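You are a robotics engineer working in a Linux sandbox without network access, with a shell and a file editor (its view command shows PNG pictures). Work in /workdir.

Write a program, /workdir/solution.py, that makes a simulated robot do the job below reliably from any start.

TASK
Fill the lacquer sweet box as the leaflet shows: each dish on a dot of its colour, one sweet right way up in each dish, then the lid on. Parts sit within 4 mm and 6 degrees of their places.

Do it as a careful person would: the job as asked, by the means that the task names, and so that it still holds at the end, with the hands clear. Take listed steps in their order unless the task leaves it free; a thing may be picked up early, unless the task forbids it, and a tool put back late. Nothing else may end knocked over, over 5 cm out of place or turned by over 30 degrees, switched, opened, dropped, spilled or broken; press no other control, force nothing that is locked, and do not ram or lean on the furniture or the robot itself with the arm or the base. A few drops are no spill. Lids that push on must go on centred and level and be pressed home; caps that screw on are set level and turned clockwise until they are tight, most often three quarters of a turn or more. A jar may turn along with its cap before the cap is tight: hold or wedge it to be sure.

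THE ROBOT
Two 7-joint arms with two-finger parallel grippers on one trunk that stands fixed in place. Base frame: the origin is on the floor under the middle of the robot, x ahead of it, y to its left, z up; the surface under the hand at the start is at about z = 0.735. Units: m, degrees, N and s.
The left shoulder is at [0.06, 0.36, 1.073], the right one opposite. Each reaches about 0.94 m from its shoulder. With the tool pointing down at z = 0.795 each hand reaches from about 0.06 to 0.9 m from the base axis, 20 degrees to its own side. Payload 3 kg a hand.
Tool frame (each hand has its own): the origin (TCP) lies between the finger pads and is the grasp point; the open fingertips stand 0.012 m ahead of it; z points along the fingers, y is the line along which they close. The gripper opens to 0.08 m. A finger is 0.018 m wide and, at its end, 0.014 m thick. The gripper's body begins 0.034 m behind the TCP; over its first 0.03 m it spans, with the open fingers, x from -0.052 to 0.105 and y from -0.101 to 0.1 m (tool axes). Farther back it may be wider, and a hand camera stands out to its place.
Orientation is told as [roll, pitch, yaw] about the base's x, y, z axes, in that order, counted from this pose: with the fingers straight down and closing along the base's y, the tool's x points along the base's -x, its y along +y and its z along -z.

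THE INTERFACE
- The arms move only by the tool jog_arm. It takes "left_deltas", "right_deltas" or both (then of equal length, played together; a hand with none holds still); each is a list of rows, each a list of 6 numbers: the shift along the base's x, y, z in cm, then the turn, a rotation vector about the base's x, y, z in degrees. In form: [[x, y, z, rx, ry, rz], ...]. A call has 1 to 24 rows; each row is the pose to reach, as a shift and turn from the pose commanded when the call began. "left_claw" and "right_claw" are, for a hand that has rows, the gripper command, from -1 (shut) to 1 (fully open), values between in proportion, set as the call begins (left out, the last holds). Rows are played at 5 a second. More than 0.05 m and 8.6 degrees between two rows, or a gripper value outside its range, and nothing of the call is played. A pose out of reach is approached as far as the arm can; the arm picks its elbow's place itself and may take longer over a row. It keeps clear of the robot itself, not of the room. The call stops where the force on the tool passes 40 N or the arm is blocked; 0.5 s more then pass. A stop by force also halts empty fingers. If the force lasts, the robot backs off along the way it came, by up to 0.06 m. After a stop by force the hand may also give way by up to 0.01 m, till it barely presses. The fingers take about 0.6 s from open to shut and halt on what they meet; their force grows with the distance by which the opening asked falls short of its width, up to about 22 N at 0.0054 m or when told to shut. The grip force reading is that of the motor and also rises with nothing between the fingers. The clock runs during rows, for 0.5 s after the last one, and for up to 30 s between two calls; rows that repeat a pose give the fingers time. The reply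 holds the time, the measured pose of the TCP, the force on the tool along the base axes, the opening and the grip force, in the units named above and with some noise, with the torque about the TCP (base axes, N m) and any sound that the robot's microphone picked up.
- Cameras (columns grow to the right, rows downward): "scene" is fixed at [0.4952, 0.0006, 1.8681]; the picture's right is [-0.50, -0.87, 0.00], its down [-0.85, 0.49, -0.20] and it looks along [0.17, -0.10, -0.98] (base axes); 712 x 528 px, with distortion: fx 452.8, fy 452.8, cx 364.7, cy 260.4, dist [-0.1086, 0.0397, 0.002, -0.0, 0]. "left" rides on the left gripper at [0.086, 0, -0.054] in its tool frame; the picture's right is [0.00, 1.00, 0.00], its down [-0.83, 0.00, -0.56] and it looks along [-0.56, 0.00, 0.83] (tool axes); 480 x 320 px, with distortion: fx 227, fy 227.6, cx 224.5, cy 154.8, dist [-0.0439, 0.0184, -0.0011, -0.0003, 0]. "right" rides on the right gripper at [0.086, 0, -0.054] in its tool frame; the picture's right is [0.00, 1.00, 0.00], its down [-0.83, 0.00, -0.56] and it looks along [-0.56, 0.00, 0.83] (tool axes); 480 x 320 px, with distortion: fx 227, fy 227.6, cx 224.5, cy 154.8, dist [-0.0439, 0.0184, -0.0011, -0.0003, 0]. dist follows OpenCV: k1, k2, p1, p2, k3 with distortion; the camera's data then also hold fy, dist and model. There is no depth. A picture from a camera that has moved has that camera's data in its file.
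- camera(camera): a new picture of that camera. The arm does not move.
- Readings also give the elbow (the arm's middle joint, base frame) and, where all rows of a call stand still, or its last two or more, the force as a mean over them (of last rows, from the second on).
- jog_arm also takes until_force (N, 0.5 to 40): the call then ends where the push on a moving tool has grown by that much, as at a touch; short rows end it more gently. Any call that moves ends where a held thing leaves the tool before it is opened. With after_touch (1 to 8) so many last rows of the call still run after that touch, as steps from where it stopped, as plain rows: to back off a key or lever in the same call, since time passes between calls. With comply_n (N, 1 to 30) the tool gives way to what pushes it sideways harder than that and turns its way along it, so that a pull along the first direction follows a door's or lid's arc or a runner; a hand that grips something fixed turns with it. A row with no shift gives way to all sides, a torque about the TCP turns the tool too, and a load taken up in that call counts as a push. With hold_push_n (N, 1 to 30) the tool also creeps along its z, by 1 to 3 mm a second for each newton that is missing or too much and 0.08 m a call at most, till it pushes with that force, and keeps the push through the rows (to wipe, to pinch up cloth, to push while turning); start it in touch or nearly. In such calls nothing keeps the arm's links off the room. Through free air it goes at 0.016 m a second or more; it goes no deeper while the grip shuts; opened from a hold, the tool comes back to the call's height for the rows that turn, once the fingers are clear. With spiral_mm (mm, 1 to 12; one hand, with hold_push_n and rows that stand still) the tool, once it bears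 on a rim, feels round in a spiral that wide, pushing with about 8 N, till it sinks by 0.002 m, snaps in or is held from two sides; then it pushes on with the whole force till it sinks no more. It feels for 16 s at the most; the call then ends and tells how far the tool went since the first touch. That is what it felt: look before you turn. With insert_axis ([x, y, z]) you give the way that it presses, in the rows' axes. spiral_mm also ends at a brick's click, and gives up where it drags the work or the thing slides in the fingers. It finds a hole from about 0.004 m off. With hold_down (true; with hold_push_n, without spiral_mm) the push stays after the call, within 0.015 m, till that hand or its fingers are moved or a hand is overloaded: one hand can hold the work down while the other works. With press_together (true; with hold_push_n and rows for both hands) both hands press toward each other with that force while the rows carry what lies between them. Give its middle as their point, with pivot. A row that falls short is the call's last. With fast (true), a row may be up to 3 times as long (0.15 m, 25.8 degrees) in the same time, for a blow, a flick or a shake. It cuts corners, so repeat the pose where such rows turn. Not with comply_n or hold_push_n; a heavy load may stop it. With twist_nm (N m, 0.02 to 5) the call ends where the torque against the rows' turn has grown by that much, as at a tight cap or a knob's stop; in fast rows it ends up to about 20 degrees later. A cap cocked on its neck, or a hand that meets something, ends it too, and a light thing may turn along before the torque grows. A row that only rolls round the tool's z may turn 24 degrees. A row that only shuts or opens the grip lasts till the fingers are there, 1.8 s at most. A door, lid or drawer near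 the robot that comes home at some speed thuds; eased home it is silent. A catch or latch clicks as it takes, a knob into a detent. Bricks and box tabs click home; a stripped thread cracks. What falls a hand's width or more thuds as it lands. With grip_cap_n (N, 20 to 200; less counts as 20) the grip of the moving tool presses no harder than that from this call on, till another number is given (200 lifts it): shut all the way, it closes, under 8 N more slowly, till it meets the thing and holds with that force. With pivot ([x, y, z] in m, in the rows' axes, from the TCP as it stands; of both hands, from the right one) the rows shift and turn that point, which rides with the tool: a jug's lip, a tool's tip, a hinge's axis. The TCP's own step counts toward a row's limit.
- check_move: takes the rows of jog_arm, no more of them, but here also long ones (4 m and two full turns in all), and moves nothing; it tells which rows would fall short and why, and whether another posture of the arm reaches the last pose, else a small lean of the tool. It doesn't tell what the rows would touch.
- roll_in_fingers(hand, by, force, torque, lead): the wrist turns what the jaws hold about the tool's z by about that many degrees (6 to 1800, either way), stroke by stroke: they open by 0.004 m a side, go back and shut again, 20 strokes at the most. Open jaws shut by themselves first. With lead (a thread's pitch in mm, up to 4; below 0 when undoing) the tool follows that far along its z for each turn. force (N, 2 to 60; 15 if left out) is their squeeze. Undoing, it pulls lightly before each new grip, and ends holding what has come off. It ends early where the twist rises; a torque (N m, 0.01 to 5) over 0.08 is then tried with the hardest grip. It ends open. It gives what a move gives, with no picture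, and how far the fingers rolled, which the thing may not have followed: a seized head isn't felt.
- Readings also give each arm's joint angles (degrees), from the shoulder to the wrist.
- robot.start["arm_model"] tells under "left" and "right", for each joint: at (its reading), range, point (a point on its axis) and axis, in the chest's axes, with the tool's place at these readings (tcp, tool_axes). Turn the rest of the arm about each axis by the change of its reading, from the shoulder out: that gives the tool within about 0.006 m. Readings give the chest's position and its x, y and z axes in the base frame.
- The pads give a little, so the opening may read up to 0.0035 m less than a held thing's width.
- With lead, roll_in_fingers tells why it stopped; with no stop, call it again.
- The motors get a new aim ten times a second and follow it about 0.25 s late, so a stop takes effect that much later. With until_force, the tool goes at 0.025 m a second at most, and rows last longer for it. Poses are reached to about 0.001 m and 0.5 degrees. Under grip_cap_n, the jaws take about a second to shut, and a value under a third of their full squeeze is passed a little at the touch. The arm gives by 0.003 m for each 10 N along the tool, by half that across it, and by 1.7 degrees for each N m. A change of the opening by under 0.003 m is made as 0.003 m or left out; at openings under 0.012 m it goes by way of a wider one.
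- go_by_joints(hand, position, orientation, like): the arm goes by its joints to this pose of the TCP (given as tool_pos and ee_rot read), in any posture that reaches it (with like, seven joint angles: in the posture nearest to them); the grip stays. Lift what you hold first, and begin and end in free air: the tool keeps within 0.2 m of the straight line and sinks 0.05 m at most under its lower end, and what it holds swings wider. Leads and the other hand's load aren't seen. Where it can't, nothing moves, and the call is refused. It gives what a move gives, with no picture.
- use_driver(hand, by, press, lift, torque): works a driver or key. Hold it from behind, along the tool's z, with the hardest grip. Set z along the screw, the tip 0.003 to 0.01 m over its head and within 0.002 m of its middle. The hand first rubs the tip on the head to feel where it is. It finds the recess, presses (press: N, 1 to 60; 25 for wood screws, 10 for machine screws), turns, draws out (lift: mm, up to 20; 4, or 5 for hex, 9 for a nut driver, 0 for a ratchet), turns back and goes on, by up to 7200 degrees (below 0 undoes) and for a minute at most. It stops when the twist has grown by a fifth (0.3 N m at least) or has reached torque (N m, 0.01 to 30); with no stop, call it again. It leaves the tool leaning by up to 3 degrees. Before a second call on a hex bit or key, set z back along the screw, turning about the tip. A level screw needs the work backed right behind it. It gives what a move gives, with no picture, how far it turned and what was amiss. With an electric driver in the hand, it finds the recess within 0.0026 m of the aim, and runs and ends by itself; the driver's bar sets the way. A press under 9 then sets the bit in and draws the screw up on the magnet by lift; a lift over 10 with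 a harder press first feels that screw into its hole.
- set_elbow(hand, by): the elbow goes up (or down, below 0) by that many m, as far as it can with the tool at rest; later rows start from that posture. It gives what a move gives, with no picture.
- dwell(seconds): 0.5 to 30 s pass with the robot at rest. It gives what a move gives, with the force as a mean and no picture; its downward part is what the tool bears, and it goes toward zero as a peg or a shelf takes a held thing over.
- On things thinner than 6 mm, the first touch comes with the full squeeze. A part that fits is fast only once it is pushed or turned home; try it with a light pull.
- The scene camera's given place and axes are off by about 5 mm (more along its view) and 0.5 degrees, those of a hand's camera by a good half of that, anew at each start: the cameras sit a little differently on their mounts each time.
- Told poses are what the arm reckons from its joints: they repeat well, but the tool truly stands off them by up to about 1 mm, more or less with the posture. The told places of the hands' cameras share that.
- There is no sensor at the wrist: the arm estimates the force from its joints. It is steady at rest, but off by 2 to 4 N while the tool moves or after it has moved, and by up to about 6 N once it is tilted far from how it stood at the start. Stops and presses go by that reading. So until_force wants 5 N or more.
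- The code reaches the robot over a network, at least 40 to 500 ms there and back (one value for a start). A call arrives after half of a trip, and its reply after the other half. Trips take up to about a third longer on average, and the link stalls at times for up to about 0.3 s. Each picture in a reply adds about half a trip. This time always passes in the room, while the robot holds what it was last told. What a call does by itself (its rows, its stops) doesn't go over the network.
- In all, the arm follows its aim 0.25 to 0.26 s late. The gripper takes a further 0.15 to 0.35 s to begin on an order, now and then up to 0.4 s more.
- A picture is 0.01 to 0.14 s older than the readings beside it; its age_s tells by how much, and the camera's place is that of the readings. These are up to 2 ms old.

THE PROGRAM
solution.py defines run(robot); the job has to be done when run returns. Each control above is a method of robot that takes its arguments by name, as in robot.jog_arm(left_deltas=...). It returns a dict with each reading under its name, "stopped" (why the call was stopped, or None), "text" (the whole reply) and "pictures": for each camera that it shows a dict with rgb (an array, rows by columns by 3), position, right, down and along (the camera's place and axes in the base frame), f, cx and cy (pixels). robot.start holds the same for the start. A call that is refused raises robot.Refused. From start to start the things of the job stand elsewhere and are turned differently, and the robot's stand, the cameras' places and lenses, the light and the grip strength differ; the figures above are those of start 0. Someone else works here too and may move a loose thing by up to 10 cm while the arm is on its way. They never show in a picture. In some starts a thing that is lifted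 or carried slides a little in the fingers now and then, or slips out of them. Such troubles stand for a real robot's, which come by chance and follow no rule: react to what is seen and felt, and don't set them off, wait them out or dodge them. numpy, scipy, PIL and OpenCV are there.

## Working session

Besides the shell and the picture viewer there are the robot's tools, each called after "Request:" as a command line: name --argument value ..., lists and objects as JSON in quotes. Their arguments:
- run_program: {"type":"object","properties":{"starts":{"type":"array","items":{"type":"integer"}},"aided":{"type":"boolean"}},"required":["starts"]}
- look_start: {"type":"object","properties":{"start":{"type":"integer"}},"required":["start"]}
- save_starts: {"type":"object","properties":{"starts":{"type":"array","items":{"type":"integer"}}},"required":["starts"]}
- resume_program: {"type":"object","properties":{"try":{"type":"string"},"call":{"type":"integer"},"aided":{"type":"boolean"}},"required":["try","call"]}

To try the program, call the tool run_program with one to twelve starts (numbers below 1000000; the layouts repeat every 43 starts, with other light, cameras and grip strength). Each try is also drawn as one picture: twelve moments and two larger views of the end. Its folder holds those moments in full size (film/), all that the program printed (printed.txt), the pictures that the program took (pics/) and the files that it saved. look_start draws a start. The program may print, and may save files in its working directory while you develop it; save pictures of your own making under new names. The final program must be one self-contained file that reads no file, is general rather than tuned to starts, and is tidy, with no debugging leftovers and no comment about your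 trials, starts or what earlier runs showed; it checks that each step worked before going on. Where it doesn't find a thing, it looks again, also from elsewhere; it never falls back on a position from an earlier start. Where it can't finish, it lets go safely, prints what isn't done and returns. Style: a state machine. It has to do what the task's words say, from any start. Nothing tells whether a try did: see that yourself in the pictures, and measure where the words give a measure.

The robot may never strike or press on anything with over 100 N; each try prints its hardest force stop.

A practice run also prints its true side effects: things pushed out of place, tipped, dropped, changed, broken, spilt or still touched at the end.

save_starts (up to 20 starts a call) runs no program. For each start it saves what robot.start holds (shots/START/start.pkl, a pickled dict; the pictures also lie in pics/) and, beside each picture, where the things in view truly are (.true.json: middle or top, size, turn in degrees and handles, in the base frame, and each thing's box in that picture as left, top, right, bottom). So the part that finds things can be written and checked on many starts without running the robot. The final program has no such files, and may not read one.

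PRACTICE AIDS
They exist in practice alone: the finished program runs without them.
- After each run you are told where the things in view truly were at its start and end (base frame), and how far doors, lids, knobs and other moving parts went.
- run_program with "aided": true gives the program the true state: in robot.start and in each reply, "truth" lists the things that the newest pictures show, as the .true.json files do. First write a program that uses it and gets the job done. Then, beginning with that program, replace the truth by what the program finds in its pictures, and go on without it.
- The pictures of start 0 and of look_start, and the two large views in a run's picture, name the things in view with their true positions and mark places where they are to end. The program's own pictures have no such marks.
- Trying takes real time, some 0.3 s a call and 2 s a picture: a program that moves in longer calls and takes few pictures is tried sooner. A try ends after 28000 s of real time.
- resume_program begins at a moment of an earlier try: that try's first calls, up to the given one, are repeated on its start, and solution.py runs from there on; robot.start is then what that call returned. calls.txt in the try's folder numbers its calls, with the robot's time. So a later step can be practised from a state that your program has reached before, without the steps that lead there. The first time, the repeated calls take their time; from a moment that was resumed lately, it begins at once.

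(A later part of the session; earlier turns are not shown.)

Request:
run_program --starts '[2,3,4,5,6,10,25,14,33,35,42,27]' --aided true

```text
start 2: the program ran to its end; ended at 698 s after 362 calls; force stops 0; side effects: none; picture: runs/022_start2/film.png
truly, at the start (base frame, m): pink fan dish middle [0.756, 0.092, 0.761], turned -90.0 degrees; mooncake middle [0.453, -0.525, 0.754], turned 126.0 degrees; green fan dish middle [0.75, -0.08, 0.761], turned -79.0 degrees; white pastry middle [0.543, -0.26, 0.759], turned 169.0 degrees; pink fan dish middle [0.651, -0.05, 0.761], turned -90.0 degrees; mooncake middle [0.473, -0.688, 0.759], turned -84.0 degrees; green fan dish middle [0.651, 0.092, 0.761], turned -90.0 degrees; white pastry middle [0.522, -0.547, 0.759], turned -90.0 degrees; pink fan dish middle [0.546, 0.092, 0.761], turned -90.0 degrees; mooncake middle [0.549, -0.323, 0.759], turned 172.0 degrees; green fan dish middle [0.53, -0.053, 0.761], turned 135.0 degrees; white pastry middle [0.599, -0.761, 0.747], turned -171.0 degrees; yellow six-sided dish middle [0.518, -0.175, 0.761], turned -90.0 degrees; dried persimmon middle [0.482, -0.446, 0.757], turned 55.0 degrees; lacquer lid middle [0.692, -0.585, 0.768], turned -90.0 degrees; sweet box board middle [0.64, -0.28, 0.741], turned -90.0 degrees
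truly, at the end (base frame, m): pink fan dish middle [0.729, -0.338, 0.767], turned 30.0 degrees; green fan dish middle [0.664, -0.337, 0.767], turned -30.0 degrees; green fan dish middle [0.665, -0.225, 0.767], turned -151.0 degrees; green fan dish middle [0.763, -0.282, 0.767], turned 89.0 degrees; lacquer lid middle [0.698, -0.281, 0.803], turned -91.0 degrees; nine-dot tile middle [0.398, 0.41, 0.74], turned 0.0 degrees; seven-dot tile middle [0.428, 0.41, 0.74], turned 0.0 degrees; eight-dot tile middle [0.367, 0.41, 0.74], turned 0.0 degrees; nine-dot tile middle [0.26, 0.517, 0.74], turned -90.0 degrees; two-bamboo tile middle [0.59, 0.581, 0.732], turned 7.0 degrees; four-dot tile middle [0.629, 0.562, 0.732], turned 7.0 degrees; nine-bamboo tile middle [0.642, 0.41, 0.74], turned 0.0 degrees; one-dot tile middle [0.672, 0.41, 0.74], turned 1.0 degrees; six-dot tile middle [0.703, 0.41, 0.74], turned 1.0 degrees; sweet box board middle [0.64, -0.28, 0.741], turned -90.0 degrees; six-dot tile middle [0.733, 0.41, 0.74], turned 1.0 degrees
calls 362 clock 697.4 cpu 42 287:the pastry part is not in the fingers []

start 3: the program ran to its end; ended at 1755 s after 1078 calls; force stops 0; side effects: none; picture: runs/022_start3/film.png
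truly, at the start (base frame, m): pink fan dish middle [0.856, 0.242, 0.761], turned -90.0 degrees; mooncake middle [0.631, -0.34, 0.759], turned -1.0 degrees; green fan dish middle [0.856, 0.1, 0.761], turned -90.0 degrees; white pastry middle [0.649, -0.205, 0.759], turned -51.0 degrees; pink fan dish middle [0.751, 0.1, 0.761], turned -90.0 degrees; mooncake middle [0.637, -0.484, 0.759], turned 176.0 degrees; green fan dish middle [0.751, 0.242, 0.761], turned -90.0 degrees; white pastry middle [0.622, -0.397, 0.759], turned -90.0 degrees; pink fan dish middle [0.646, 0.242, 0.761], turned -90.0 degrees; mooncake middle [0.574, -0.17, 0.759], turned -2.0 degrees; green fan dish middle [0.636, 0.102, 0.761], turned 86.0 degrees; white pastry middle [0.555, -0.6, 0.747], turned 128.0 degrees; yellow six-sided dish middle [0.58, -0.086, 0.761], turned 174.0 degrees; dried persimmon middle [0.553, -0.311, 0.751], turned -56.0 degrees; lacquer lid middle [0.792, -0.435, 0.768], turned -90.0 degrees; sweet box board middle [0.74, -0.13, 0.741], turned -90.0 degrees
truly, at the end (base frame, m): pink fan dish middle [0.712, 0.016, 0.761], turned -130.0 degrees; mooncake middle [0.631, -0.34, 0.759], turned -1.0 degrees; green fan dish middle [0.856, 0.1, 0.761], turned -90.0 degrees; white pastry middle [0.649, -0.205, 0.759], turned -51.0 degrees; pink fan dish middle [0.734, -0.13, 0.767], turned -90.0 degrees; mooncake middle [0.637, -0.484, 0.759], turned 176.0 degrees; green fan dish middle [0.751, 0.242, 0.761], turned -90.0 degrees; white pastry middle [0.622, -0.397, 0.759], turned -90.0 degrees; pink fan dish middle [0.83, -0.186, 0.767], turned 30.0 degrees; mooncake middle [0.574, -0.17, 0.759], turned -2.0 degrees; green fan dish middle [0.636, 0.102, 0.761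], turned 86.0 degrees; white pastry middle [0.555, -0.6, 0.747], turned 128.0 degrees; yellow six-sided dish middle [0.798, -0.13, 0.767], turned -151.0 degrees; dried persimmon middle [0.553, -0.311, 0.751], turned -56.0 degrees; lacquer lid middle [0.792, -0.435, 0.768], turned -90.0 degrees; eight-dot tile middle [0.467, 0.56, 0.74], turned 0.0 degrees
calls 1078 clock 1755.3 cpu 368 30:the yellow part is not where it was; 132:no pink part is in sight; 146:no pink part is in sight; 160:no pink part is in sight; 174:no pink part is in sight; 294:the dish does not go down; 349:the hand met something on its way; 375:the hand met something on its way; 401:the hand met something on its way; 427:the hand met something on its way; 453:the hand met something on its way; 479:the hand met something on its way; 505:the hand met something on its way; 531:the hand met something on its way; 645:the dish does not go down; 696:the fingers met something at the pink part; 708:the hand met s ['not done: 1 x pink', 'not done: 3 x green', 'not done: 3 x mooncake', 'not done: 3 x pastry', 'not done: 1 x persimmon', 'not done: 1 x lid']

start 4: the program ran to its end; ended at 720 s after 426 calls; force stops 0; side effects: none; picture: runs/022_start4/film.png
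truly, at the start (base frame, m): pink fan dish middle [0.856, 0.142, 0.761], turned -90.0 degrees; mooncake middle [0.64, -0.434, 0.759], turned -117.0 degrees; green fan dish middle [0.856, 0.0, 0.761], turned -90.0 degrees; white pastry middle [0.622, -0.205, 0.759], turned -90.0 degrees; pink fan dish middle [0.751, 0.0, 0.761], turned -90.0 degrees; mooncake middle [0.628, -0.611, 0.759], turned -15.0 degrees; green fan dish middle [0.751, 0.142, 0.761], turned -90.0 degrees; white pastry middle [0.623, -0.51, 0.759], turned -45.0 degrees; pink fan dish middle [0.633, 0.142, 0.761], turned -157.0 degrees; mooncake middle [0.579, -0.281, 0.759], turned -145.0 degrees; green fan dish middle [0.646, 0.0, 0.761], turned -90.0 degrees; white pastry middle [0.554, -0.605, 0.753], turned -114.0 degrees; yellow six-sided dish middle [0.618, -0.125, 0.761], turned -90.0 degrees; dried persimmon middle [0.648, -0.362, 0.757], turned 179.0 degrees; lacquer lid middle [0.792, -0.535, 0.768], turned -90.0 degrees; sweet box board middle [0.74, -0.23, 0.741], turned -90.0 degrees
truly, at the end (base frame, m): green fan dish middle [0.864, -0.23, 0.767], turned 90.0 degrees; lacquer lid middle [0.8, -0.23, 0.803], turned -90.0 degrees; four-bamboo tile middle [0.68, 0.46, 0.74], turned -1.0 degrees; three-dot tile middle [0.711, 0.46, 0.74], turned 1.0 degrees; nine-bamboo tile middle [0.511, 0.787, 0.732], turned -100.0 degrees; nine-bamboo tile middle [0.742, 0.46, 0.74], turned 0.0 degrees; four-dot tile middle [0.729, 0.612, 0.732], turned 7.0 degrees; one-dot tile middle [0.772, 0.46, 0.74], turned 1.0 degrees
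calls 426 clock 720.0 cpu 59 139:the green part is not where it was; 302:the pastry part is not in the fingers []

start 5: the program ran to its end; ended at 728 s after 420 calls; force stops 0; side effects: none; picture: runs/022_start5/film.png
truly, at the start (base frame, m): pink fan dish middle [0.856, 0.192, 0.761], turned -90.0 degrees; mooncake middle [0.563, -0.39, 0.757], turned 91.0 degrees; green fan dish middle [0.856, 0.05, 0.761], turned -90.0 degrees; white pastry middle [0.622, -0.155, 0.759], turned -90.0 degrees; pink fan dish middle [0.751, 0.05, 0.761], turned -90.0 degrees; mooncake middle [0.584, -0.625, 0.759], turned 60.0 degrees; green fan dish middle [0.751, 0.192, 0.761], turned -90.0 degrees; white pastry middle [0.634, -0.371, 0.759], turned 80.0 degrees; pink fan dish middle [0.648, 0.24, 0.761], turned 79.0 degrees; mooncake middle [0.559, -0.222, 0.755], turned 107.0 degrees; green fan dish middle [0.646, 0.05, 0.761], turned -90.0 degrees; white pastry middle [0.573, -0.518, 0.759], turned 145.0 degrees; yellow six-sided dish middle [0.618, -0.075, 0.761], turned -90.0 degrees; dried persimmon middle [0.622, -0.301, 0.757], turned -90.0 degrees; lacquer lid middle [0.792, -0.485, 0.768], turned -90.0 degrees; sweet box board middle [0.74, -0.18, 0.741], turned -90.0 degrees
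truly, at the end (base frame, m): green fan dish middle [0.863, -0.18, 0.767], turned 91.0 degrees; lacquer lid middle [0.799, -0.181, 0.803], turned -90.0 degrees; eight-dot tile middle [0.467, 0.51, 0.74], turned 0.0 degrees; nine-dot tile middle [0.498, 0.51, 0.74], turned 0.0 degrees; seven-dot tile middle [0.528, 0.51, 0.74], turned 0.0 degrees; nine-dot tile middle [0.36, 0.617, 0.74], turned -90.0 degrees; six-dot tile middle [0.558, 0.51, 0.74], turned -1.0 degrees; five-dot tile middle [0.589, 0.51, 0.74], turned 0.0 degrees; one-bamboo tile middle [0.619, 0.51, 0.74], turned 0.0 degrees; four-dot tile middle [0.65, 0.51, 0.74], turned -1.0 degrees; four-bamboo tile middle [0.68, 0.51, 0.74], turned -1.0 degrees; three-dot tile middle [0.711, 0.51, 0.74], turned 1.0 degrees; nine-bamboo tile middle [0.742, 0.51, 0.74], turned 0.0 degrees; two-bamboo tile middle [0.69, 0.682, 0.732], turned 7.0 degrees; nine-bamboo tile middle [0.511, 0.837, 0.732], turned -100.0 degrees; one-dot tile middle [0.772, 0.51, 0.74], turned 1.0 degrees
calls 420 clock 728.4 cpu 49 285:the mooncake part lies otherwise than thought; 312:the pastry part is not in the fingers []

start 6: the program ran to its end; ended at 845 s after 497 calls; force stops 0; side effects: none; picture: runs/022_start6/film.png
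truly, at the start (base frame, m): pink fan dish middle [0.806, 0.192, 0.761], turned -90.0 degrees; mooncake middle [0.507, -0.431, 0.754], turned -101.0 degrees; green fan dish middle [0.806, 0.05, 0.761], turned -90.0 degrees; white pastry middle [0.508, -0.221, 0.754], turned -165.0 degrees; pink fan dish middle [0.701, 0.05, 0.761], turned -90.0 degrees; mooncake middle [0.531, -0.521, 0.759], turned -159.0 degrees; green fan dish middle [0.701, 0.192, 0.761], turned -90.0 degrees; white pastry middle [0.572, -0.447, 0.759], turned -90.0 degrees; pink fan dish middle [0.598, 0.262, 0.761], turned -73.0 degrees; mooncake middle [0.505, -0.336, 0.754], turned 94.0 degrees; green fan dish middle [0.596, 0.05, 0.761], turned -90.0 degrees; white pastry middle [0.507, -0.658, 0.747], turned -137.0 degrees; yellow six-sided dish middle [0.568, -0.075, 0.761], turned -90.0 degrees; dried persimmon middle [0.589, -0.173, 0.757], turned 134.0 degrees; lacquer lid middle [0.742, -0.485, 0.768], turned -90.0 degrees; sweet box board middle [0.69, -0.18, 0.741], turned -90.0 degrees
truly, at the end (base frame, m): green fan dish middle [0.812, -0.18, 0.767], turned 90.0 degrees; lacquer lid middle [0.748, -0.179, 0.803], turned -90.0 degrees
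calls 497 clock 845.3 cpu 85 294:the pastry part is not in the fingers; 319:the pastry part is not in the fingers; 382:the pastry part is not in the fingers; 408:the pastry part is not in the fingers; 442:the pastry part lies otherwise than thought []

start 10: the program ran to its end; ended at 360 s after 170 calls; force stops 0; side effects: none; picture: runs/022_start10/film.png
truly, at the start (base frame, m): pink fan dish middle [0.856, 0.242, 0.761], turned -90.0 degrees; mooncake middle [0.553, -0.21, 0.754], turned -135.0 degrees; green fan dish middle [0.856, 0.1, 0.761], turned -90.0 degrees; white pastry middle [0.622, -0.105, 0.759], turned -90.0 degrees; pink fan dish middle [0.751, 0.1, 0.761], turned -90.0 degrees; mooncake middle [0.559, -0.566, 0.755], turned 70.0 degrees; green fan dish middle [0.751, 0.242, 0.761], turned -90.0 degrees; white pastry middle [0.573, -0.354, 0.759], turned -10.0 degrees; pink fan dish middle [0.646, 0.242, 0.761], turned -90.0 degrees; mooncake middle [0.644, -0.182, 0.759], turned 165.0 degrees; green fan dish middle [0.646, 0.1, 0.761], turned -90.0 degrees; white pastry middle [0.556, -0.478, 0.754], turned 141.0 degrees; yellow six-sided dish middle [0.643, -0.019, 0.761], turned -1.0 degrees; dried persimmon middle [0.559, -0.001, 0.752], turned -176.0 degrees; lacquer lid middle [0.792, -0.435, 0.768], turned -90.0 degrees; sweet box board middle [0.74, -0.13, 0.741], turned -90.0 degrees
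truly, at the end (base frame, m): pink fan dish middle [0.856, 0.242, 0.761], turned -90.0 degrees; mooncake middle [0.553, -0.21, 0.754], turned -135.0 degrees; green fan dish middle [0.856, 0.1, 0.761], turned -90.0 degrees; white pastry middle [0.622, -0.105, 0.759], turned -90.0 degrees; pink fan dish middle [0.733, -0.132, 0.767], turned -90.0 degrees; mooncake middle [0.559, -0.566, 0.755], turned 70.0 degrees; green fan dish middle [0.751, 0.242, 0.761], turned -90.0 degrees; white pastry middle [0.573, -0.354, 0.759], turned -10.0 degrees; pink fan dish middle [0.83, -0.188, 0.767], turned 30.0 degrees; mooncake middle [0.644, -0.182, 0.759], turned 165.0 degrees; green fan dish middle [0.646, 0.1, 0.761], turned -90.0 degrees; white pastry middle [0.556, -0.478, 0.754], turned 141.0 degrees; yellow six-sided dish middle [0.798, -0.131, 0.767], turned 30.0 degrees; dried persimmon middle [0.559, -0.001, 0.752], turned -176.0 degrees; lacquer lid middle [0.792, -0.435, 0.768], turned -90.0 degrees; four-bamboo tile middle [0.68, 0.56, 0.74], turned -1.0 degrees
calls 170 clock 360.4 cpu 67 112:no pink part is in sight; 126:no pink part is in sight; 140:no pink part is in sight; 154:no pink part is in sight ['not done: 1 x pink', 'not done: 3 x green', 'not done: 3 x mooncake', 'not done: 3 x pastry', 'not done: 1 x persimmon', 'not done: 1 x lid']

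start 25: the program ran to its end; ended at 684 s after 357 calls; force stops 0; side effects: none; picture: runs/022_start25/film.png
truly, at the start (base frame, m): pink fan dish middle [0.756, 0.142, 0.761], turned -90.0 degrees; mooncake middle [0.5, -0.432, 0.759], turned -56.0 degrees; green fan dish middle [0.756, 0.0, 0.761], turned -90.0 degrees; white pastry middle [0.522, -0.205, 0.759], turned -90.0 degrees; pink fan dish middle [0.651, 0.0, 0.761], turned -90.0 degrees; mooncake middle [0.559, -0.561, 0.759], turned -90.0 degrees; green fan dish middle [0.651, 0.142, 0.761], turned -90.0 degrees; white pastry middle [0.456, -0.528, 0.754], turned 7.0 degrees; pink fan dish middle [0.548, 0.198, 0.761], turned -76.0 degrees; mooncake middle [0.522, -0.278, 0.759], turned -90.0 degrees; green fan dish middle [0.546, 0.0, 0.761], turned -90.0 degrees; white pastry middle [0.474, -0.723, 0.747], turned 89.0 degrees; yellow six-sided dish middle [0.518, -0.125, 0.761], turned -90.0 degrees; dried persimmon middle [0.522, -0.351, 0.757], turned -90.0 degrees; lacquer lid middle [0.709, -0.558, 0.768], turned 88.0 degrees; sweet box board middle [0.64, -0.23, 0.741], turned -90.0 degrees
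truly, at the end (base frame, m): pink fan dish middle [0.73, -0.288, 0.767], turned 30.0 degrees; green fan dish middle [0.763, -0.231, 0.767], turned 90.0 degrees; green fan dish middle [0.665, -0.176, 0.767], turned -150.0 degrees; green fan dish middle [0.666, -0.289, 0.767], turned -30.0 degrees; lacquer lid middle [0.698, -0.232, 0.803], turned 90.0 degrees; four-dot tile middle [0.55, 0.46, 0.74], turned -1.0 degrees; four-bamboo tile middle [0.58, 0.46, 0.74], turned -1.0 degrees; three-dot tile middle [0.611, 0.46, 0.74], turned 1.0 degrees; nine-bamboo tile middle [0.642, 0.46, 0.74], turned 0.0 degrees; two-bamboo tile middle [0.59, 0.631, 0.732], turned 7.0 degrees; four-dot tile middle [0.629, 0.612, 0.732], turned 7.0 degrees; one-dot tile middle [0.672, 0.46, 0.74], turned 1.0 degrees; six-dot tile middle [0.703, 0.46, 0.74], turned 1.0 degrees; nine-bamboo tile middle [0.411, 0.787, 0.732], turned -100.0 degrees; six-dot tile middle [0.733, 0.46, 0.74], turned 1.0 degrees; east seat drawer middle [0.55, 0.473, 0.595], slid to -0.0 (shut 0.0, open 0.115)
truly, parts that move: east seat drawer slides from 0 (shut) to 115 (open) mm: -0 at the start, -0 to -0 on the way, -0 at the end
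calls 357 clock 684.1 cpu 41 285:the pastry part is not in the fingers []

start 14: the program ran to its end; ended at 547 s after 301 calls; force stops 0; side effects: none; picture: runs/022_start14/film.png
truly, at the start (base frame, m): pink fan dish middle [0.856, 0.142, 0.761], turned -90.0 degrees; mooncake middle [0.622, -0.424, 0.759], turned -90.0 degrees; green fan dish middle [0.87, -0.016, 0.761], turned -106.0 degrees; white pastry middle [0.622, -0.205, 0.759], turned -90.0 degrees; pink fan dish middle [0.753, -0.035, 0.761], turned -91.0 degrees; mooncake middle [0.552, -0.686, 0.753], turned -177.0 degrees; green fan dish middle [0.751, 0.142, 0.761], turned -90.0 degrees; white pastry middle [0.622, -0.497, 0.759], turned -90.0 degrees; pink fan dish middle [0.609, 0.149, 0.761], turned 163.0 degrees; mooncake middle [0.589, -0.284, 0.759], turned -153.0 degrees; green fan dish middle [0.646, 0.0, 0.761], turned -90.0 degrees; white pastry middle [0.56, -0.572, 0.755], turned -53.0 degrees; yellow six-sided dish middle [0.618, -0.125, 0.761], turned -90.0 degrees; dried persimmon middle [0.555, -0.409, 0.751], turned 98.0 degrees; lacquer lid middle [0.792, -0.535, 0.768], turned -90.0 degrees; sweet box board middle [0.74, -0.23, 0.741], turned -90.0 degrees
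truly, at the end (base frame, m): pink fan dish middle [0.831, -0.174, 0.767], turned 150.0 degrees; mooncake middle [0.622, -0.424, 0.759], turned -90.0 degrees; green fan dish middle [0.87, -0.016, 0.761], turned -106.0 degrees; white pastry middle [0.622, -0.205, 0.759], turned -90.0 degrees; pink fan dish middle [0.734, -0.232, 0.767], turned -90.0 degrees; mooncake middle [0.552, -0.686, 0.753], turned -177.0 degrees; green fan dish middle [0.767, -0.287, 0.767], turned -30.0 degrees; white pastry middle [0.622, -0.497, 0.759], turned -90.0 degrees; pink fan dish middle [0.831, -0.287, 0.767], turned 30.0 degrees; mooncake middle [0.589, -0.284, 0.759], turned -153.0 degrees; green fan dish middle [0.766, -0.175, 0.767], turned -150.0 degrees; white pastry middle [0.56, -0.572, 0.755], turned -52.0 degrees; yellow six-sided dish middle [0.799, -0.231, 0.767], turned -90.0 degrees; dried persimmon middle [0.554, -0.409, 0.751], turned 98.0 degrees; lacquer lid middle [0.792, -0.535, 0.768], turned -90.0 degrees; eight-dot tile middle [0.467, 0.46, 0.74], turned 0.0 degrees
calls 301 clock 546.9 cpu 81 181:the hand met something on its way; 207:the hand met something on its way; 233:the hand met something on its way; 259:the hand met something on its way; 285:the hand met something on its way ['not done: 1 x green', 'not done: 3 x mooncake', 'not done: 3 x pastry', 'not done: 1 x persimmon', 'not done: 1 x lid']

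start 33: the program ran to its end; ended at 830 s after 442 calls; force stops 0; side effects: none; picture: runs/022_start33/film.png
truly, at the start (base frame, m): pink fan dish middle [0.756, 0.242, 0.761], turned -90.0 degrees; mooncake middle [0.453, -0.212, 0.753], turned 111.0 degrees; green fan dish middle [0.756, 0.1, 0.761], turned -90.0 degrees; white pastry middle [0.455, -0.146, 0.754], turned 98.0 degrees; pink fan dish middle [0.651, 0.1, 0.761], turned -90.0 degrees; mooncake middle [0.455, -0.509, 0.754], turned -58.0 degrees; green fan dish middle [0.651, 0.242, 0.761], turned -90.0 degrees; white pastry middle [0.544, -0.387, 0.759], turned -2.0 degrees; pink fan dish middle [0.546, 0.242, 0.761], turned -90.0 degrees; mooncake middle [0.505, -0.299, 0.759], turned 116.0 degrees; green fan dish middle [0.546, 0.1, 0.761], turned -90.0 degrees; white pastry middle [0.488, -0.61, 0.747], turned 31.0 degrees; yellow six-sided dish middle [0.488, -0.02, 0.761], turned -32.0 degrees; dried persimmon middle [0.46, -0.402, 0.753], turned -32.0 degrees; lacquer lid middle [0.692, -0.435, 0.768], turned -90.0 degrees; lacquer sweet box middle [0.698, -0.13, 0.77], turned -90.0 degrees
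truly, at the end (base frame, m): green fan dish middle [0.765, -0.131, 0.767], turned 90.0 degrees; lacquer lid middle [0.7, -0.133, 0.803], turned -90.0 degrees; nine-dot tile middle [0.398, 0.56, 0.74], turned 0.0 degrees; seven-dot tile middle [0.428, 0.56, 0.74], turned 0.0 degrees; six-dot tile middle [0.458, 0.56, 0.74], turned -1.0 degrees; five-dot tile middle [0.489, 0.56, 0.74], turned 0.0 degrees; one-bamboo tile middle [0.52, 0.56, 0.74], turned 0.0 degrees; four-dot tile middle [0.55, 0.56, 0.74], turned -1.0 degrees; four-bamboo tile middle [0.58, 0.56, 0.74], turned -1.0 degrees; three-dot tile middle [0.611, 0.56, 0.74], turned 1.0 degrees; nine-bamboo tile middle [0.642, 0.56, 0.74], turned 0.0 degrees; one-dot tile middle [0.672, 0.56, 0.74], turned 1.0 degrees; six-dot tile middle [0.703, 0.56, 0.74], turned 1.0 degrees; two-bamboo tile middle [0.59, 0.731, 0.732], turned 7.0 degrees; four-dot tile middle [0.629, 0.712, 0.732], turned 7.0 degrees; six-dot tile middle [0.733, 0.56, 0.74], turned 1.0 degrees
calls 442 clock 830.1 cpu 44 303:the pastry part is not in the fingers; 405:the persimmon part lies otherwise than thought []

start 35: the program ran to its end; ended at 733 s after 432 calls; force stops 0; side effects: none; picture: runs/022_start35/film.png
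truly, at the start (base frame, m): pink fan dish middle [0.756, 0.242, 0.761], turned -90.0 degrees; mooncake middle [0.508, -0.407, 0.759], turned 163.0 degrees; green fan dish middle [0.756, 0.1, 0.761], turned -90.0 degrees; white pastry middle [0.457, 0.2, 0.754], turned 30.0 degrees; pink fan dish middle [0.651, 0.1, 0.761], turned -90.0 degrees; mooncake middle [0.459, -0.536, 0.755], turned -157.0 degrees; green fan dish middle [0.651, 0.242, 0.761], turned -90.0 degrees; white pastry middle [0.454, -0.323, 0.753], turned 14.0 degrees; pink fan dish middle [0.546, 0.242, 0.761], turned -90.0 degrees; mooncake middle [0.454, -0.258, 0.754], turned 173.0 degrees; green fan dish middle [0.546, 0.1, 0.761], turned -90.0 degrees; white pastry middle [0.537, -0.633, 0.747], turned -73.0 degrees; yellow six-sided dish middle [0.539, -0.037, 0.761], turned -179.0 degrees; dried persimmon middle [0.522, -0.251, 0.757], turned -90.0 degrees; lacquer lid middle [0.692, -0.435, 0.768], turned -90.0 degrees; sweet box board middle [0.64, -0.13, 0.741], turned -90.0 degrees
truly, at the end (base frame, m): green fan dish middle [0.762, -0.131, 0.767], turned 90.0 degrees; lacquer lid middle [0.698, -0.131, 0.803], turned -90.0 degrees; four-bamboo tile middle [0.58, 0.56, 0.74], turned -1.0 degrees; three-dot tile middle [0.611, 0.56, 0.74], turned 1.0 degrees; nine-bamboo tile middle [0.642, 0.56, 0.74], turned 0.0 degrees; one-dot tile middle [0.672, 0.56, 0.74], turned 1.0 degrees; six-dot tile middle [0.703, 0.56, 0.74], turned 1.0 degrees; two-bamboo tile middle [0.59, 0.732, 0.732], turned 7.0 degrees; four-dot tile middle [0.629, 0.712, 0.732], turned 7.0 degrees; six-dot tile middle [0.733, 0.56, 0.74], turned 1.0 degrees
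calls 432 clock 732.5 cpu 41 344:the pastry part is not in the fingers []

start 42: the program ran to its end; ended at 796 s after 415 calls; force stops 0; side effects: none; picture: runs/022_start42/film.png
truly, at the start (base frame, m): pink fan dish middle [0.756, 0.242, 0.761], turned -90.0 degrees; mooncake middle [0.522, -0.324, 0.759], turned -90.0 degrees; green fan dish middle [0.764, 0.083, 0.761], turned -102.0 degrees; white pastry middle [0.543, -0.117, 0.759], turned -104.0 degrees; pink fan dish middle [0.651, 0.1, 0.761], turned -90.0 degrees; mooncake middle [0.528, -0.568, 0.759], turned 39.0 degrees; green fan dish middle [0.651, 0.242, 0.761], turned -90.0 degrees; white pastry middle [0.522, -0.397, 0.759], turned -90.0 degrees; pink fan dish middle [0.528, 0.269, 0.761], turned 22.0 degrees; mooncake middle [0.463, -0.171, 0.757], turned 167.0 degrees; green fan dish middle [0.546, 0.1, 0.761], turned -90.0 degrees; white pastry middle [0.485, -0.477, 0.759], turned 53.0 degrees; yellow six-sided dish middle [0.536, -0.029, 0.761], turned 122.0 degrees; dried persimmon middle [0.474, -0.238, 0.757], turned 165.0 degrees; lacquer lid middle [0.692, -0.435, 0.768], turned -90.0 degrees; lacquer sweet box middle [0.698, -0.13, 0.77], turned -90.0 degrees
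truly, at the end (base frame, m): green fan dish middle [0.763, -0.13, 0.767], turned 90.0 degrees; lacquer lid middle [0.698, -0.131, 0.803], turned -90.0 degrees; nine-dot tile middle [0.398, 0.56, 0.74], turned 0.0 degrees; seven-dot tile middle [0.428, 0.56, 0.74], turned 0.0 degrees; eight-dot tile middle [0.367, 0.56, 0.74], turned 0.0 degrees; six-dot tile middle [0.458, 0.56, 0.74], turned -1.0 degrees; five-dot tile middle [0.489, 0.56, 0.74], turned 0.0 degrees; one-bamboo tile middle [0.52, 0.56, 0.74], turned 0.0 degrees; nine-dot tile middle [0.26, 0.667, 0.74], turned -90.0 degrees; east seat drawer middle [0.55, 0.573, 0.595], slid to -0.0 (shut 0.0, open 0.115)
truly, parts that move: east seat drawer slides from 0 (shut) to 115 (open) mm: -0 at the start, -0 to -0 on the way, -0 at the end
calls 415 clock 795.9 cpu 60 212:the mooncake part is not in the fingers; 281:the mooncake part lies otherwise than thought; 308:the pastry part is not in the fingers []

start 27: the program ran to its end; ended at 358 s after 187 calls; force stops 0; side effects: none; picture: runs/022_start27/film.png
truly, at the start (base frame, m): pink fan dish middle [0.856, 0.242, 0.761], turned -90.0 degrees; mooncake middle [0.558, -0.373, 0.755], turned -175.0 degrees; green fan dish middle [0.875, 0.086, 0.761], turned -130.0 degrees; white pastry middle [0.574, -0.306, 0.759], turned 111.0 degrees; pink fan dish middle [0.751, 0.1, 0.761], turned -90.0 degrees; mooncake middle [0.658, -0.629, 0.747], turned 111.0 degrees; green fan dish middle [0.748, 0.257, 0.761], turned -61.0 degrees; white pastry middle [0.585, -0.105, 0.759], turned 94.0 degrees; pink fan dish middle [0.646, 0.242, 0.761], turned -90.0 degrees; mooncake middle [0.652, -0.184, 0.759], turned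 35.0 degrees; green fan dish middle [0.646, 0.1, 0.761], turned -90.0 degrees; white pastry middle [0.593, -0.498, 0.759], turned -86.0 degrees; yellow six-sided dish middle [0.593, -0.024, 0.761], turned 8.0 degrees; dried persimmon middle [0.559, -0.206, 0.752], turned -150.0 degrees; lacquer lid middle [0.792, -0.435, 0.768], turned -90.0 degrees; five-dot tile middle [0.589, 0.56, 0.74], turned 0.0 degrees
truly, at the end (base frame, m): pink fan dish middle [0.856, 0.242, 0.761], turned -90.0 degrees; mooncake middle [0.558, -0.373, 0.755], turned -175.0 degrees; green fan dish middle [0.875, 0.086, 0.761], turned -130.0 degrees; white pastry middle [0.574, -0.306, 0.759], turned 111.0 degrees; pink fan dish middle [0.734, -0.131, 0.767], turned -90.0 degrees; mooncake middle [0.658, -0.629, 0.747], turned 111.0 degrees; green fan dish middle [0.748, 0.257, 0.761], turned -61.0 degrees; white pastry middle [0.585, -0.105, 0.759], turned 94.0 degrees; pink fan dish middle [0.83, -0.186, 0.767], turned 30.0 degrees; mooncake middle [0.652, -0.184, 0.759], turned 35.0 degrees; green fan dish middle [0.646, 0.1, 0.761], turned -90.0 degrees; white pastry middle [0.593, -0.498, 0.759], turned -86.0 degrees; yellow six-sided dish middle [0.798, -0.13, 0.767], turned 30.0 degrees; dried persimmon middle [0.559, -0.206, 0.752], turned -150.0 degrees; lacquer lid middle [0.792, -0.435, 0.768], turned -90.0 degrees; six-dot tile middle [0.558, 0.56, 0.74], turned -1.0 degrees
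calls 187 clock 357.8 cpu 77 30:the yellow part is not where it was; 129:no pink part is in sight; 143:no pink part is in sight; 157:no pink part is in sight; 171:no pink part is in sight ['not done: 1 x pink', 'not done: 3 x green', 'not done: 3 x mooncake', 'not done: 3 x pastry', 'not done: 1 x persimmon', 'not done: 1 x lid']
```

```bash
cd /workdir; for s in 2 4 5 6 25 33 35 42; do grep -B12 -A1 "part is not in the fingers" runs/022_start$s/out.txt | grep -v "^==" | cut -c1-210 | tail -n +3 | head -12; echo; done | head -110
```

```text
281 t=546.9 r [0.5986, -0.7612, 0.7908] [0.0, 0.0, 90.1] F[2.2, -0.7, -2.1] o=0.0617 g=0.0
282 camera right
   sight pastry [0.5983, -0.7613, 0.7597] yaw 0.0 tilt 0.0 m 0.94 sh 1.00 | true [0.599, -0.761, 0.747] yaw -171.0 tilt 0 err [-0.7, -0.3, 0.2]
283 t=548.8 r [0.5982, -0.7608, 0.7807] [0.0, 0.0, 90.1] F[2.2, -0.3, -2.4] o=0.0617 g=0.1
284 t=551.2 r [0.5985, -0.7616, 0.7556] [0.0, 0.0, 90.1] F[1.2, 0.5, -1.6] o=0.0617 g=0.0
285 t=553.0 r [0.5984, -0.7616, 0.7555] [0.0, 0.0, 90.1] F[1.2, 0.4, -2.0] o=0.0381 g=2.7 STOP stopped in row 4 (right hand): the held thing left the tool; the commanded pose is now the
286 t=555.0 r [0.5983, -0.7611, 0.8378] [0.0, 0.0, 90.1] F[1.6, -0.3, -1.5] o=0.0409 g=0.1
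287 camera right
   check_hand None
setback: the pastry part is not in the fingers

296 t=531.3 r [0.6224, -0.2055, 0.8024] [-0.1, -0.1, 59.9] F[0.3, -1.0, 0.6] o=0.0616 g=0.0
297 camera right
   sight pastry [0.6222, -0.2052, 0.7723] yaw 0.0 tilt 0.0 m 0.86 sh 1.00 | true [0.622, -0.205, 0.759] yaw -90.0 tilt 0 err [0.2, -0.2, 0.8]
298 t=532.7 r [0.6218, -0.2053, 0.7935] [0.3, 0.0, 60.4] F[1.4, 0.7, 0.1] o=0.0616 g=0.0
299 t=534.8 r [0.6226, -0.2046, 0.7685] [-0.1, -0.1, 59.9] F[1.7, -0.2, 0.5] o=0.0616 g=0.0
300 t=536.6 r [0.6226, -0.2046, 0.7683] [-0.1, -0.1, 59.9] F[1.7, -0.2, 0.1] o=0.0354 g=16.3 STOP stopped in row 4 (right hand): the held thing left the tool; the commanded pose is now the
301 t=538.2 r [0.6225, -0.2049, 0.8384] [-0.1, -0.1, 59.9] F[0.9, -0.4, 0.3] o=0.04 g=0.0
302 camera right
   check_hand None
setback: the pastry part is not in the fingers

306 t=549.5 r [0.6222, -0.1551, 0.8025] [-0.2, 0.1, 60.0] F[-0.9, 0.9, -0.6] o=0.0617 g=0.2
307 camera right
   sight pastry [0.6225, -0.1553, 0.772] yaw 0.0 tilt 0.0 m 0.93 sh 1.00 | true [0.622, -0.155, 0.759] yaw -90.0 tilt 0 err [0.5, -0.3, 0.5]
308 t=550.9 r [0.6229, -0.1553, 0.793] [-0.2, 0.1, 60.0] F[-0.6, -0.8, -0.4] o=0.0617 g=0.0
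309 t=553.2 r [0.6231, -0.155, 0.7677] [0.3, 0.1, 60.0] F[0.2, -0.5, -0.2] o=0.0617 g=0.2
310 t=555.5 r [0.6231, -0.1549, 0.7675] [0.3, 0.1, 60.0] F[0.3, -0.3, -0.6] o=0.0357 g=16.0 STOP stopped in row 4 (right hand): the held thing left the tool; the commanded pose is now the
311 t=557.1 r [0.6228, -0.1555, 0.8381] [0.3, 0.1, 60.0] F[-0.1, -0.2, -1.9] o=0.0403 g=0.1
312 camera right
   check_hand None
setback: the pastry part is not in the fingers

288 t=504.5 r [0.5724, -0.4469, 0.8025] [0.0, -0.1, 29.9] F[1.6, 1.2, -0.3] o=0.0615 g=0.0
289 camera right
   sight pastry [0.5719, -0.4472, 0.772] yaw 0.0 tilt 0.0 m 0.87 sh 1.00 | true [0.572, -0.447, 0.759] yaw -90.0 tilt 0 err [-0.1, -0.2, 0.5]
290 t=505.9 r [0.5717, -0.4474, 0.7934] [-0.3, 0.4, 30.0] F[0.1, 1.2, 1.7] o=0.0615 g=0.0
291 t=508.1 r [0.5718, -0.4474, 0.768] [0.0, -0.1, 29.9] F[-0.5, 2.5, -0.3] o=0.0615 g=0.0
292 t=509.5 r [0.5717, -0.4474, 0.7679] [0.0, 0.0, 29.9] F[-0.6, 2.5, -0.5] o=0.0357 g=10.0 STOP stopped in row 3 (right hand): the held thing left the tool; the commanded pose is now the
293 t=511.1 r [0.5714, -0.4477, 0.8379] [-0.1, 0.0, 30.0] F[-0.1, 1.5, -1.3] o=0.0408 g=0.0
294 camera right
   check_hand None
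setback: the pastry part is not in the fingers
--
312 camera right

279 t=542.9 r [0.5287, -0.5286, 0.8034] [0.1, 0.1, 29.9] F[2.1, -0.5, 0.8] o=0.0616 g=0.1
280 camera right
   sight pastry [0.5288, -0.5288, 0.7721] yaw 0.0 tilt 0.0 m 0.84 sh 1.00 | true [0.529, -0.529, 0.759] yaw 6.0 tilt 0 err [-0.2, 0.2, 0.6]
281 t=544.8 r [0.5289, -0.5288, 0.7925] [0.2, 0.1, 29.9] F[0.5, 0.6, 3.0] o=0.0616 g=0.1
282 t=547.2 r [0.5289, -0.5286, 0.7688] [0.1, 0.0, 30.4] F[1.3, 0.8, 2.1] o=0.0616 g=0.0
283 t=548.9 r [0.5287, -0.5287, 0.7685] [-0.1, -0.1, 30.4] F[1.1, 0.5, 1.3] o=0.0346 g=10.9 STOP stopped in row 3 (right hand): the held thing left the tool; the commanded pose is now the
284 t=550.7 r [0.5284, -0.5289, 0.8379] [-0.1, -0.1, 30.4] F[1.2, 1.1, 2.2] o=0.04 g=0.0
285 camera right
   check_hand None
setback: the pastry part is not in the fingers

297 t=586.7 r [0.544, -0.3874, 0.8027] [-0.2, 0.2, 30.2] F[-0.8, -0.2, 0.8] o=0.0619 g=0.1
298 camera right
   sight pastry [0.5441, -0.3873, 0.7722] yaw 0.0 tilt 0.0 m 0.91 sh 1.00 | true [0.544, -0.387, 0.759] yaw -2.0 tilt 0 err [0.1, -0.3, 0.7]
299 t=588.5 r [0.5438, -0.3872, 0.7927] [0.0, -0.3, 29.6] F[-0.9, -0.4, 1.2] o=0.0619 g=0.1
300 t=590.9 r [0.5451, -0.3873, 0.769] [0.2, 0.2, 30.0] F[-0.7, 1.0, 1.1] o=0.0619 g=0.0
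301 t=592.5 r [0.5451, -0.3872, 0.7688] [0.2, 0.2, 30.0] F[-0.7, 0.9, 0.7] o=0.0336 g=11.2 STOP stopped in row 3 (right hand): the held thing left the tool; the commanded pose is now the
302 t=594.2 r [0.5448, -0.3873, 0.8376] [0.2, 0.2, 30.0] F[-0.4, -0.3, -0.1] o=0.0401 g=0.0
303 camera right
   check_hand None
setback: the pastry part is not in the fingers

338 t=583.9 r [0.4565, 0.2001, 0.7962] [0.3, 0.1, 179.6] F[-0.8, 0.5, 0.1] o=0.0617 g=0.0
339 camera right
   sight pastry [0.452, 0.2002, 0.7663] yaw 0.0 tilt 21.3 m 0.61 sh 1.00 | true [0.456, 0.2, 0.754] yaw 30.0 tilt 28 err [0.5, 0.2, 0.7]
340 t=585.4 r [0.456, 0.2004, 0.7866] [0.0, -0.3, -179.9] F[-0.6, 1.9, 1.1] o=0.0617 g=0.1
341 t=587.6 r [0.4566, 0.2001, 0.7616] [-0.1, 0.1, -179.9] F[-2.1, 0.8, 1.9] o=0.0617 g=0.0
342 t=589.0 r [0.4566, 0.2001, 0.7614] [-0.1, 0.1, -179.9] F[-2.2, 0.9, 1.8] o=0.0395 g=2.3 STOP stopped in row 3 (right hand): the held thing left the tool; the commanded pose is now the
343 t=590.6 r [0.4564, 0.2002, 0.8377] [-0.1, 0.1, -179.9] F[-1.2, 1.5, 0.1] o=0.0395 g=2.1
344 camera right
   check_hand None
setback: the pastry part is not in the fingers

206 camera right
   sight mooncake [0.5227, -0.3236, 0.771] yaw 0.0 tilt 0.0 m 0.93 sh 1.00 | true [0.522, -0.324, 0.759] yaw -90.0 tilt 0 err [0.7, 0.4, -0.0]
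207 t=433.3 r [0.5226, -0.3231, 0.796] [-0.2, -0.1, 45.0] F[0.0, -0.2, 1.0] o=0.062 g=0.0
208 t=435.7 r [0.523, -0.3245, 0.7708] [0.3, 0.0, 45.0] F[-0.9, -0.6, 0.3] o=0.062 g=0.1
209 t=437.7 r [0.523, -0.3245, 0.771] [0.4, 0.0, 45.0] F[-0.8, -0.5, 0.6] o=0.0409 g=7.6
210 t=439.4 r [0.5229, -0.3246, 0.8375] [0.3, 0.0, 45.0] F[0.2, -0.8, -0.3] o=0.0389 g=0.0 STOP stopped in row 5 (right hand): the held thing left the tool; the commanded pose is now the
211 t=440.6 r [0.523, -0.3245, 0.8376] [0.3, 0.0, 45.0] F[0.3, -0.5, -0.2] o=0.0389 g=0.0
212 camera right
   check_hand None
setback: the mooncake part is not in the fingers
--
301 camera right
```

```bash
cd /workdir; grep -B6 -A1 "met something" runs/022_start14/out.txt | cut -c1-260 | head -20; echo; grep -B8 -A1 "met something on" runs/022_start3/out.txt | cut -c1-260 | head -12; echo; grep -B52 -m1 "does not go down" runs/022_start3/out.txt | cut -c1-200 | head -34
```

```text
176 t=339.1 r [0.7887, -0.2176, 0.9237] [0.3, 16.2, 15.9] F[0.8, -0.4, -1.4] o=0.0 g=20.0
177 t=339.9 r [0.7883, -0.2157, 0.9226] [0.3, 16.3, 17.7] F[1.1, -1.1, -2.0] o=0.0 g=20.3
178 t=340.8 r [0.7877, -0.2149, 0.9223] [0.3, 16.4, 18.9] F[0.6, -0.7, -1.2] o=0.0 g=20.2
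179 t=341.7 r [0.7869, -0.2132, 0.9214] [0.3, 16.5, 20.7] F[0.7, -0.5, -0.3] o=0.0 g=20.3
180 t=342.6 r [0.7865, -0.2113, 0.9205] [0.3, 16.8, 23.0] F[1.1, 0.2, 0.3] o=0.0 g=20.2
181 t=343.4 r [0.7857, -0.2095, 0.9208] [0.4, 16.9, 24.9] F[0.9, -0.3, 0.0] o=0.0 g=19.9
setback: the hand met something on its way
== survey (call 181)
--
202 t=382.2 r [0.7126, 0.0128, 0.9614] [-0.1, 13.1, 13.7] F[-0.1, -0.7, 2.1] o=0.0 g=21.4
203 t=383.1 r [0.7124, 0.012, 0.9605] [-0.1, 13.2, 14.5] F[-0.5, -1.5, 2.0] o=0.0 g=21.3
204 t=383.9 r [0.7123, 0.0117, 0.9602] [-0.1, 13.2, 15.4] F[0.3, -2.5, 1.4] o=0.0 g=21.3
205 t=384.8 r [0.7122, 0.0104, 0.9588] [-0.1, 13.4, 16.2] F[0.0, -1.3, 1.1] o=0.0 g=21.3
206 t=385.7 r [0.7119, 0.01, 0.9583] [-0.1, 13.5, 17.1] F[0.2, -1.2, 0.8] o=0.0 g=20.8
207 t=386.5 r [0.7117, 0.0095, 0.959] [-0.1, 13.6, 18.1] F[-0.2, -1.0, 0.8] o=0.0 g=20.8
setback: the hand met something on its way
== survey (call 207)
--
228 t=424.1 r [0.6913, 0.0495, 0.9607] [0.0, 13.2, 12.7] F[1.3, -1.8, -0.6] o=0.0 g=20.9
229 t=425.1 r [0.6909, 0.0486, 0.961] [0.0, 13.4, 13.2] F[1.1, -1.2, 0.4] o=0.0 g=21.2

342 t=634.4 r [0.7288, -0.1003, 0.967] [0.0, 11.6, 6.9] F[0.0, 0.4, -0.8] o=0.012 g=0.2
343 t=635.3 r [0.7283, -0.0997, 0.9659] [0.2, 11.4, 8.3] F[-0.7, 1.0, -0.2] o=0.012 g=0.0
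344 t=636.3 r [0.728, -0.1, 0.966] [0.2, 11.4, 9.6] F[0.4, 0.2, -1.3] o=0.012 g=0.0
345 t=637.2 r [0.728, -0.0999, 0.9649] [0.2, 11.4, 11.1] F[-0.1, 0.4, -0.4] o=0.012 g=0.0
346 t=638.2 r [0.7281, -0.1, 0.964] [0.2, 11.4, 12.6] F[-0.3, 1.6, -0.6] o=0.012 g=0.0
347 t=639.2 r [0.7276, -0.0997, 0.9636] [0.2, 11.4, 13.7] F[-0.6, 1.7, -0.9] o=0.012 g=0.1
348 t=640.1 r [0.7273, -0.0994, 0.9627] [0.2, 11.4, 15.3] F[-0.6, 0.9, -1.8] o=0.012 g=0.1
349 t=641.2 r [0.7265, -0.0989, 0.9617] [0.6, 11.0, 16.8] F[0.0, -0.2, -1.7] o=0.012 g=0.0
setback: the hand met something on its way
== survey (call 349)
--
368 t=675.7 r [0.7075, -0.071, 0.9671] [0.2, 11.6, 4.8] F[-0.4, 0.6, -2.4] o=0.012 g=0.1

247 t=503.3 r [0.8064, -0.081, 0.8241] [-1.6, 15.1, 157.4] F[-0.2, 1.1, -1.4] o=0.0344 g=0.1
248 t=504.6 r [0.807, -0.0835, 0.8235] [-2.1, 15.2, 156.7] F[0.7, -0.1, -2.3] o=0.0344 g=0.0
249 t=505.7 r [0.8067, -0.0822, 0.8214] [-1.9, 15.1, 156.4] F[-1.4, 0.7, -1.5] o=0.0344 g=0.1
250 t=506.9 r [0.8068, -0.0823, 0.8216] [-1.9, 15.1, 156.4] F[-1.4, 0.7, -1.6] o=0.0344 g=0.1
251 t=508.4 r [0.8068, -0.0838, 0.8184] [-1.9, 15.1, 155.9] F[0.7, 0.9, -0.5] o=0.0344 g=0.1
252 t=510.0 r [0.8069, -0.0842, 0.8168] [-1.9, 15.1, 155.4] F[-1.7, 0.9, 0.9] o=0.0344 g=0.0
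253 t=511.5 r [0.8069, -0.0848, 0.8143] [-1.9, 15.3, 154.9] F[-1.2, 1.3, -1.7] o=0.0344 g=0.0
254 t=512.8 r [0.807, -0.0862, 0.8127] [-1.8, 15.3, 154.4] F[0.8, 1.2, 0.0] o=0.0344 g=0.0
255 t=514.2 r [0.8078, -0.0869, 0.8129] [-1.7, 15.3, 154.5] F[-1.5, 1.2, 1.1] o=0.0344 g=0.1
256 t=515.5 r [0.8079, -0.0881, 0.8128] [-1.8, 15.0, 153.9] F[-2.3, 0.4, 4.0] o=0.0344 g=0.0
257 t=516.9 r [0.8083, -0.0888, 0.8128] [-2.0, 15.0, 153.3] F[-1.2, 0.7, 7.1] o=0.0344 g=0.2
258 t=518.2 r [0.8084, -0.0887, 0.8127] [-1.8, 15.0, 153.4] F[-1.2, -0.4, 9.7] o=0.0344 g=0.2
259 t=519.6 r [0.8087, -0.0887, 0.8125] [-1.8, 14.8, 153.4] F[-2.9, 0.1, 9.9] o=0.0344 g=0.2
260 t=521.0 r [0.8091, -0.0891, 0.8123] [-1.8, 15.1, 152.8] F[-3.6, 0.9, 8.4] o=0.0344 g=0.1
261 t=522.1 r [0.8097, -0.0895, 0.8123] [-1.8, 15.0, 152.7] F[-5.2, 1.0, 8.2] o=0.0344 g=0.2
262 t=523.7 r [0.8097, -0.0897, 0.8124] [-2.0, 15.3, 152.6] F[-2.8, 1.8, 9.2] o=0.0344 g=0.1
263 t=525.0 r [0.8104, -0.0909, 0.8317] [-2.3, 15.7, 152.6] F[-1.2, 1.1, -3.2] o=0.0344 g=0.0
264 t=525.9 r [0.8109, -0.0899, 0.8312] [-2.2, 15.6, 152.1] F[-1.2, 0.6, -2.6] o=0.0344 g=0.2
265 camera right
   check_hand pink [0.8106, -0.0894, 0.8284] yaw 62.9 tilt 1.1 m 0.92 sh 0.54 | true [0.811, -0.089, 0.815] yaw 153.0 tilt 2 err [-0.3, -0.1, -0.6]
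   track_box True box [0.7973, -0.1301, 0.793] yaw -0.5 tilt 0.0 m 0.78 sh 0.50 | true [0.798, -0.13, 0.77] yaw -90.0 tilt 0 err [-0.7, -0.1, 0.0]
266 t=527.3 r [0.811, -0.09, 0.8314] [-2.3, 15.6, 152.1] F[-1.3, 0.5, -2.6] o=0.0344 g=0.0
267 t=528.3 r [0.811, -0.0898, 0.8307] [-2.3, 15.6, 152.1] F[-1.9, 0.3, -2.6] o=0.0344 g=0.0
268 t=529.7 r [0.8123, -0.0906, 0.8283] [-2.3, 15.6, 152.1] F[-1.9, 0.5, -1.3] o=0.0344 g=0.0
269 t=531.0 r [0.8121, -0.0905, 0.8266] [-2.8, 15.7, 151.5] F[-1.9, -0.1, -1.3] o=0.0344 g=0.1
270 t=532.4 r [0.8123, -0.09, 0.8232] [-2.8, 15.7, 151.5] F[-2.2, -0.9, 0.1] o=0.0344 g=0.1
271 t=533.8 r [0.8125, -0.0902, 0.8198] [-2.8, 15.7, 151.0] F[-1.1, 0.5, -0.9] o=0.0344 g=0.1
272 t=535.6 r [0.8119, -0.0899, 0.8172] [-3.3, 15.8, 150.8] F[-2.0, 0.4, -2.9] o=0.0344 g=0.1
273 t=537.2 r [0.8129, -0.0912, 0.8141] [-3.3, 15.7, 150.4] F[0.2, 0.1, -2.6] o=0.0344 g=0.0
274 t=538.5 r [0.8133, -0.0917, 0.8132] [-3.2, 15.7, 150.4] F[0.2, -0.2, 1.3] o=0.0344 g=0.1
275 t=540.1 r [0.8138, -0.092, 0.8131] [-2.9, 16.1, 150.0] F[0.0, 0.5, 3.8] o=0.0344 g=0.0
276 t=541.7 r [0.8138, -0.092, 0.813] [-3.0, 16.0, 150.0] F[-1.2, 0.9, 6.8] o=0.0344 g=0.0
277 t=543.2 r [0.8136, -0.0916, 0.8129] [-2.9, 15.9, 150.1] F[-1.5, 0.9, 9.9] o=0.0344 g=0.1
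278 t=544.6 r [0.8138, -0.0916, 0.8127] [-2.9, 15.8, 149.6] F[-1.4, 0.1, 12.5] o=0.0344 g=0.0
```

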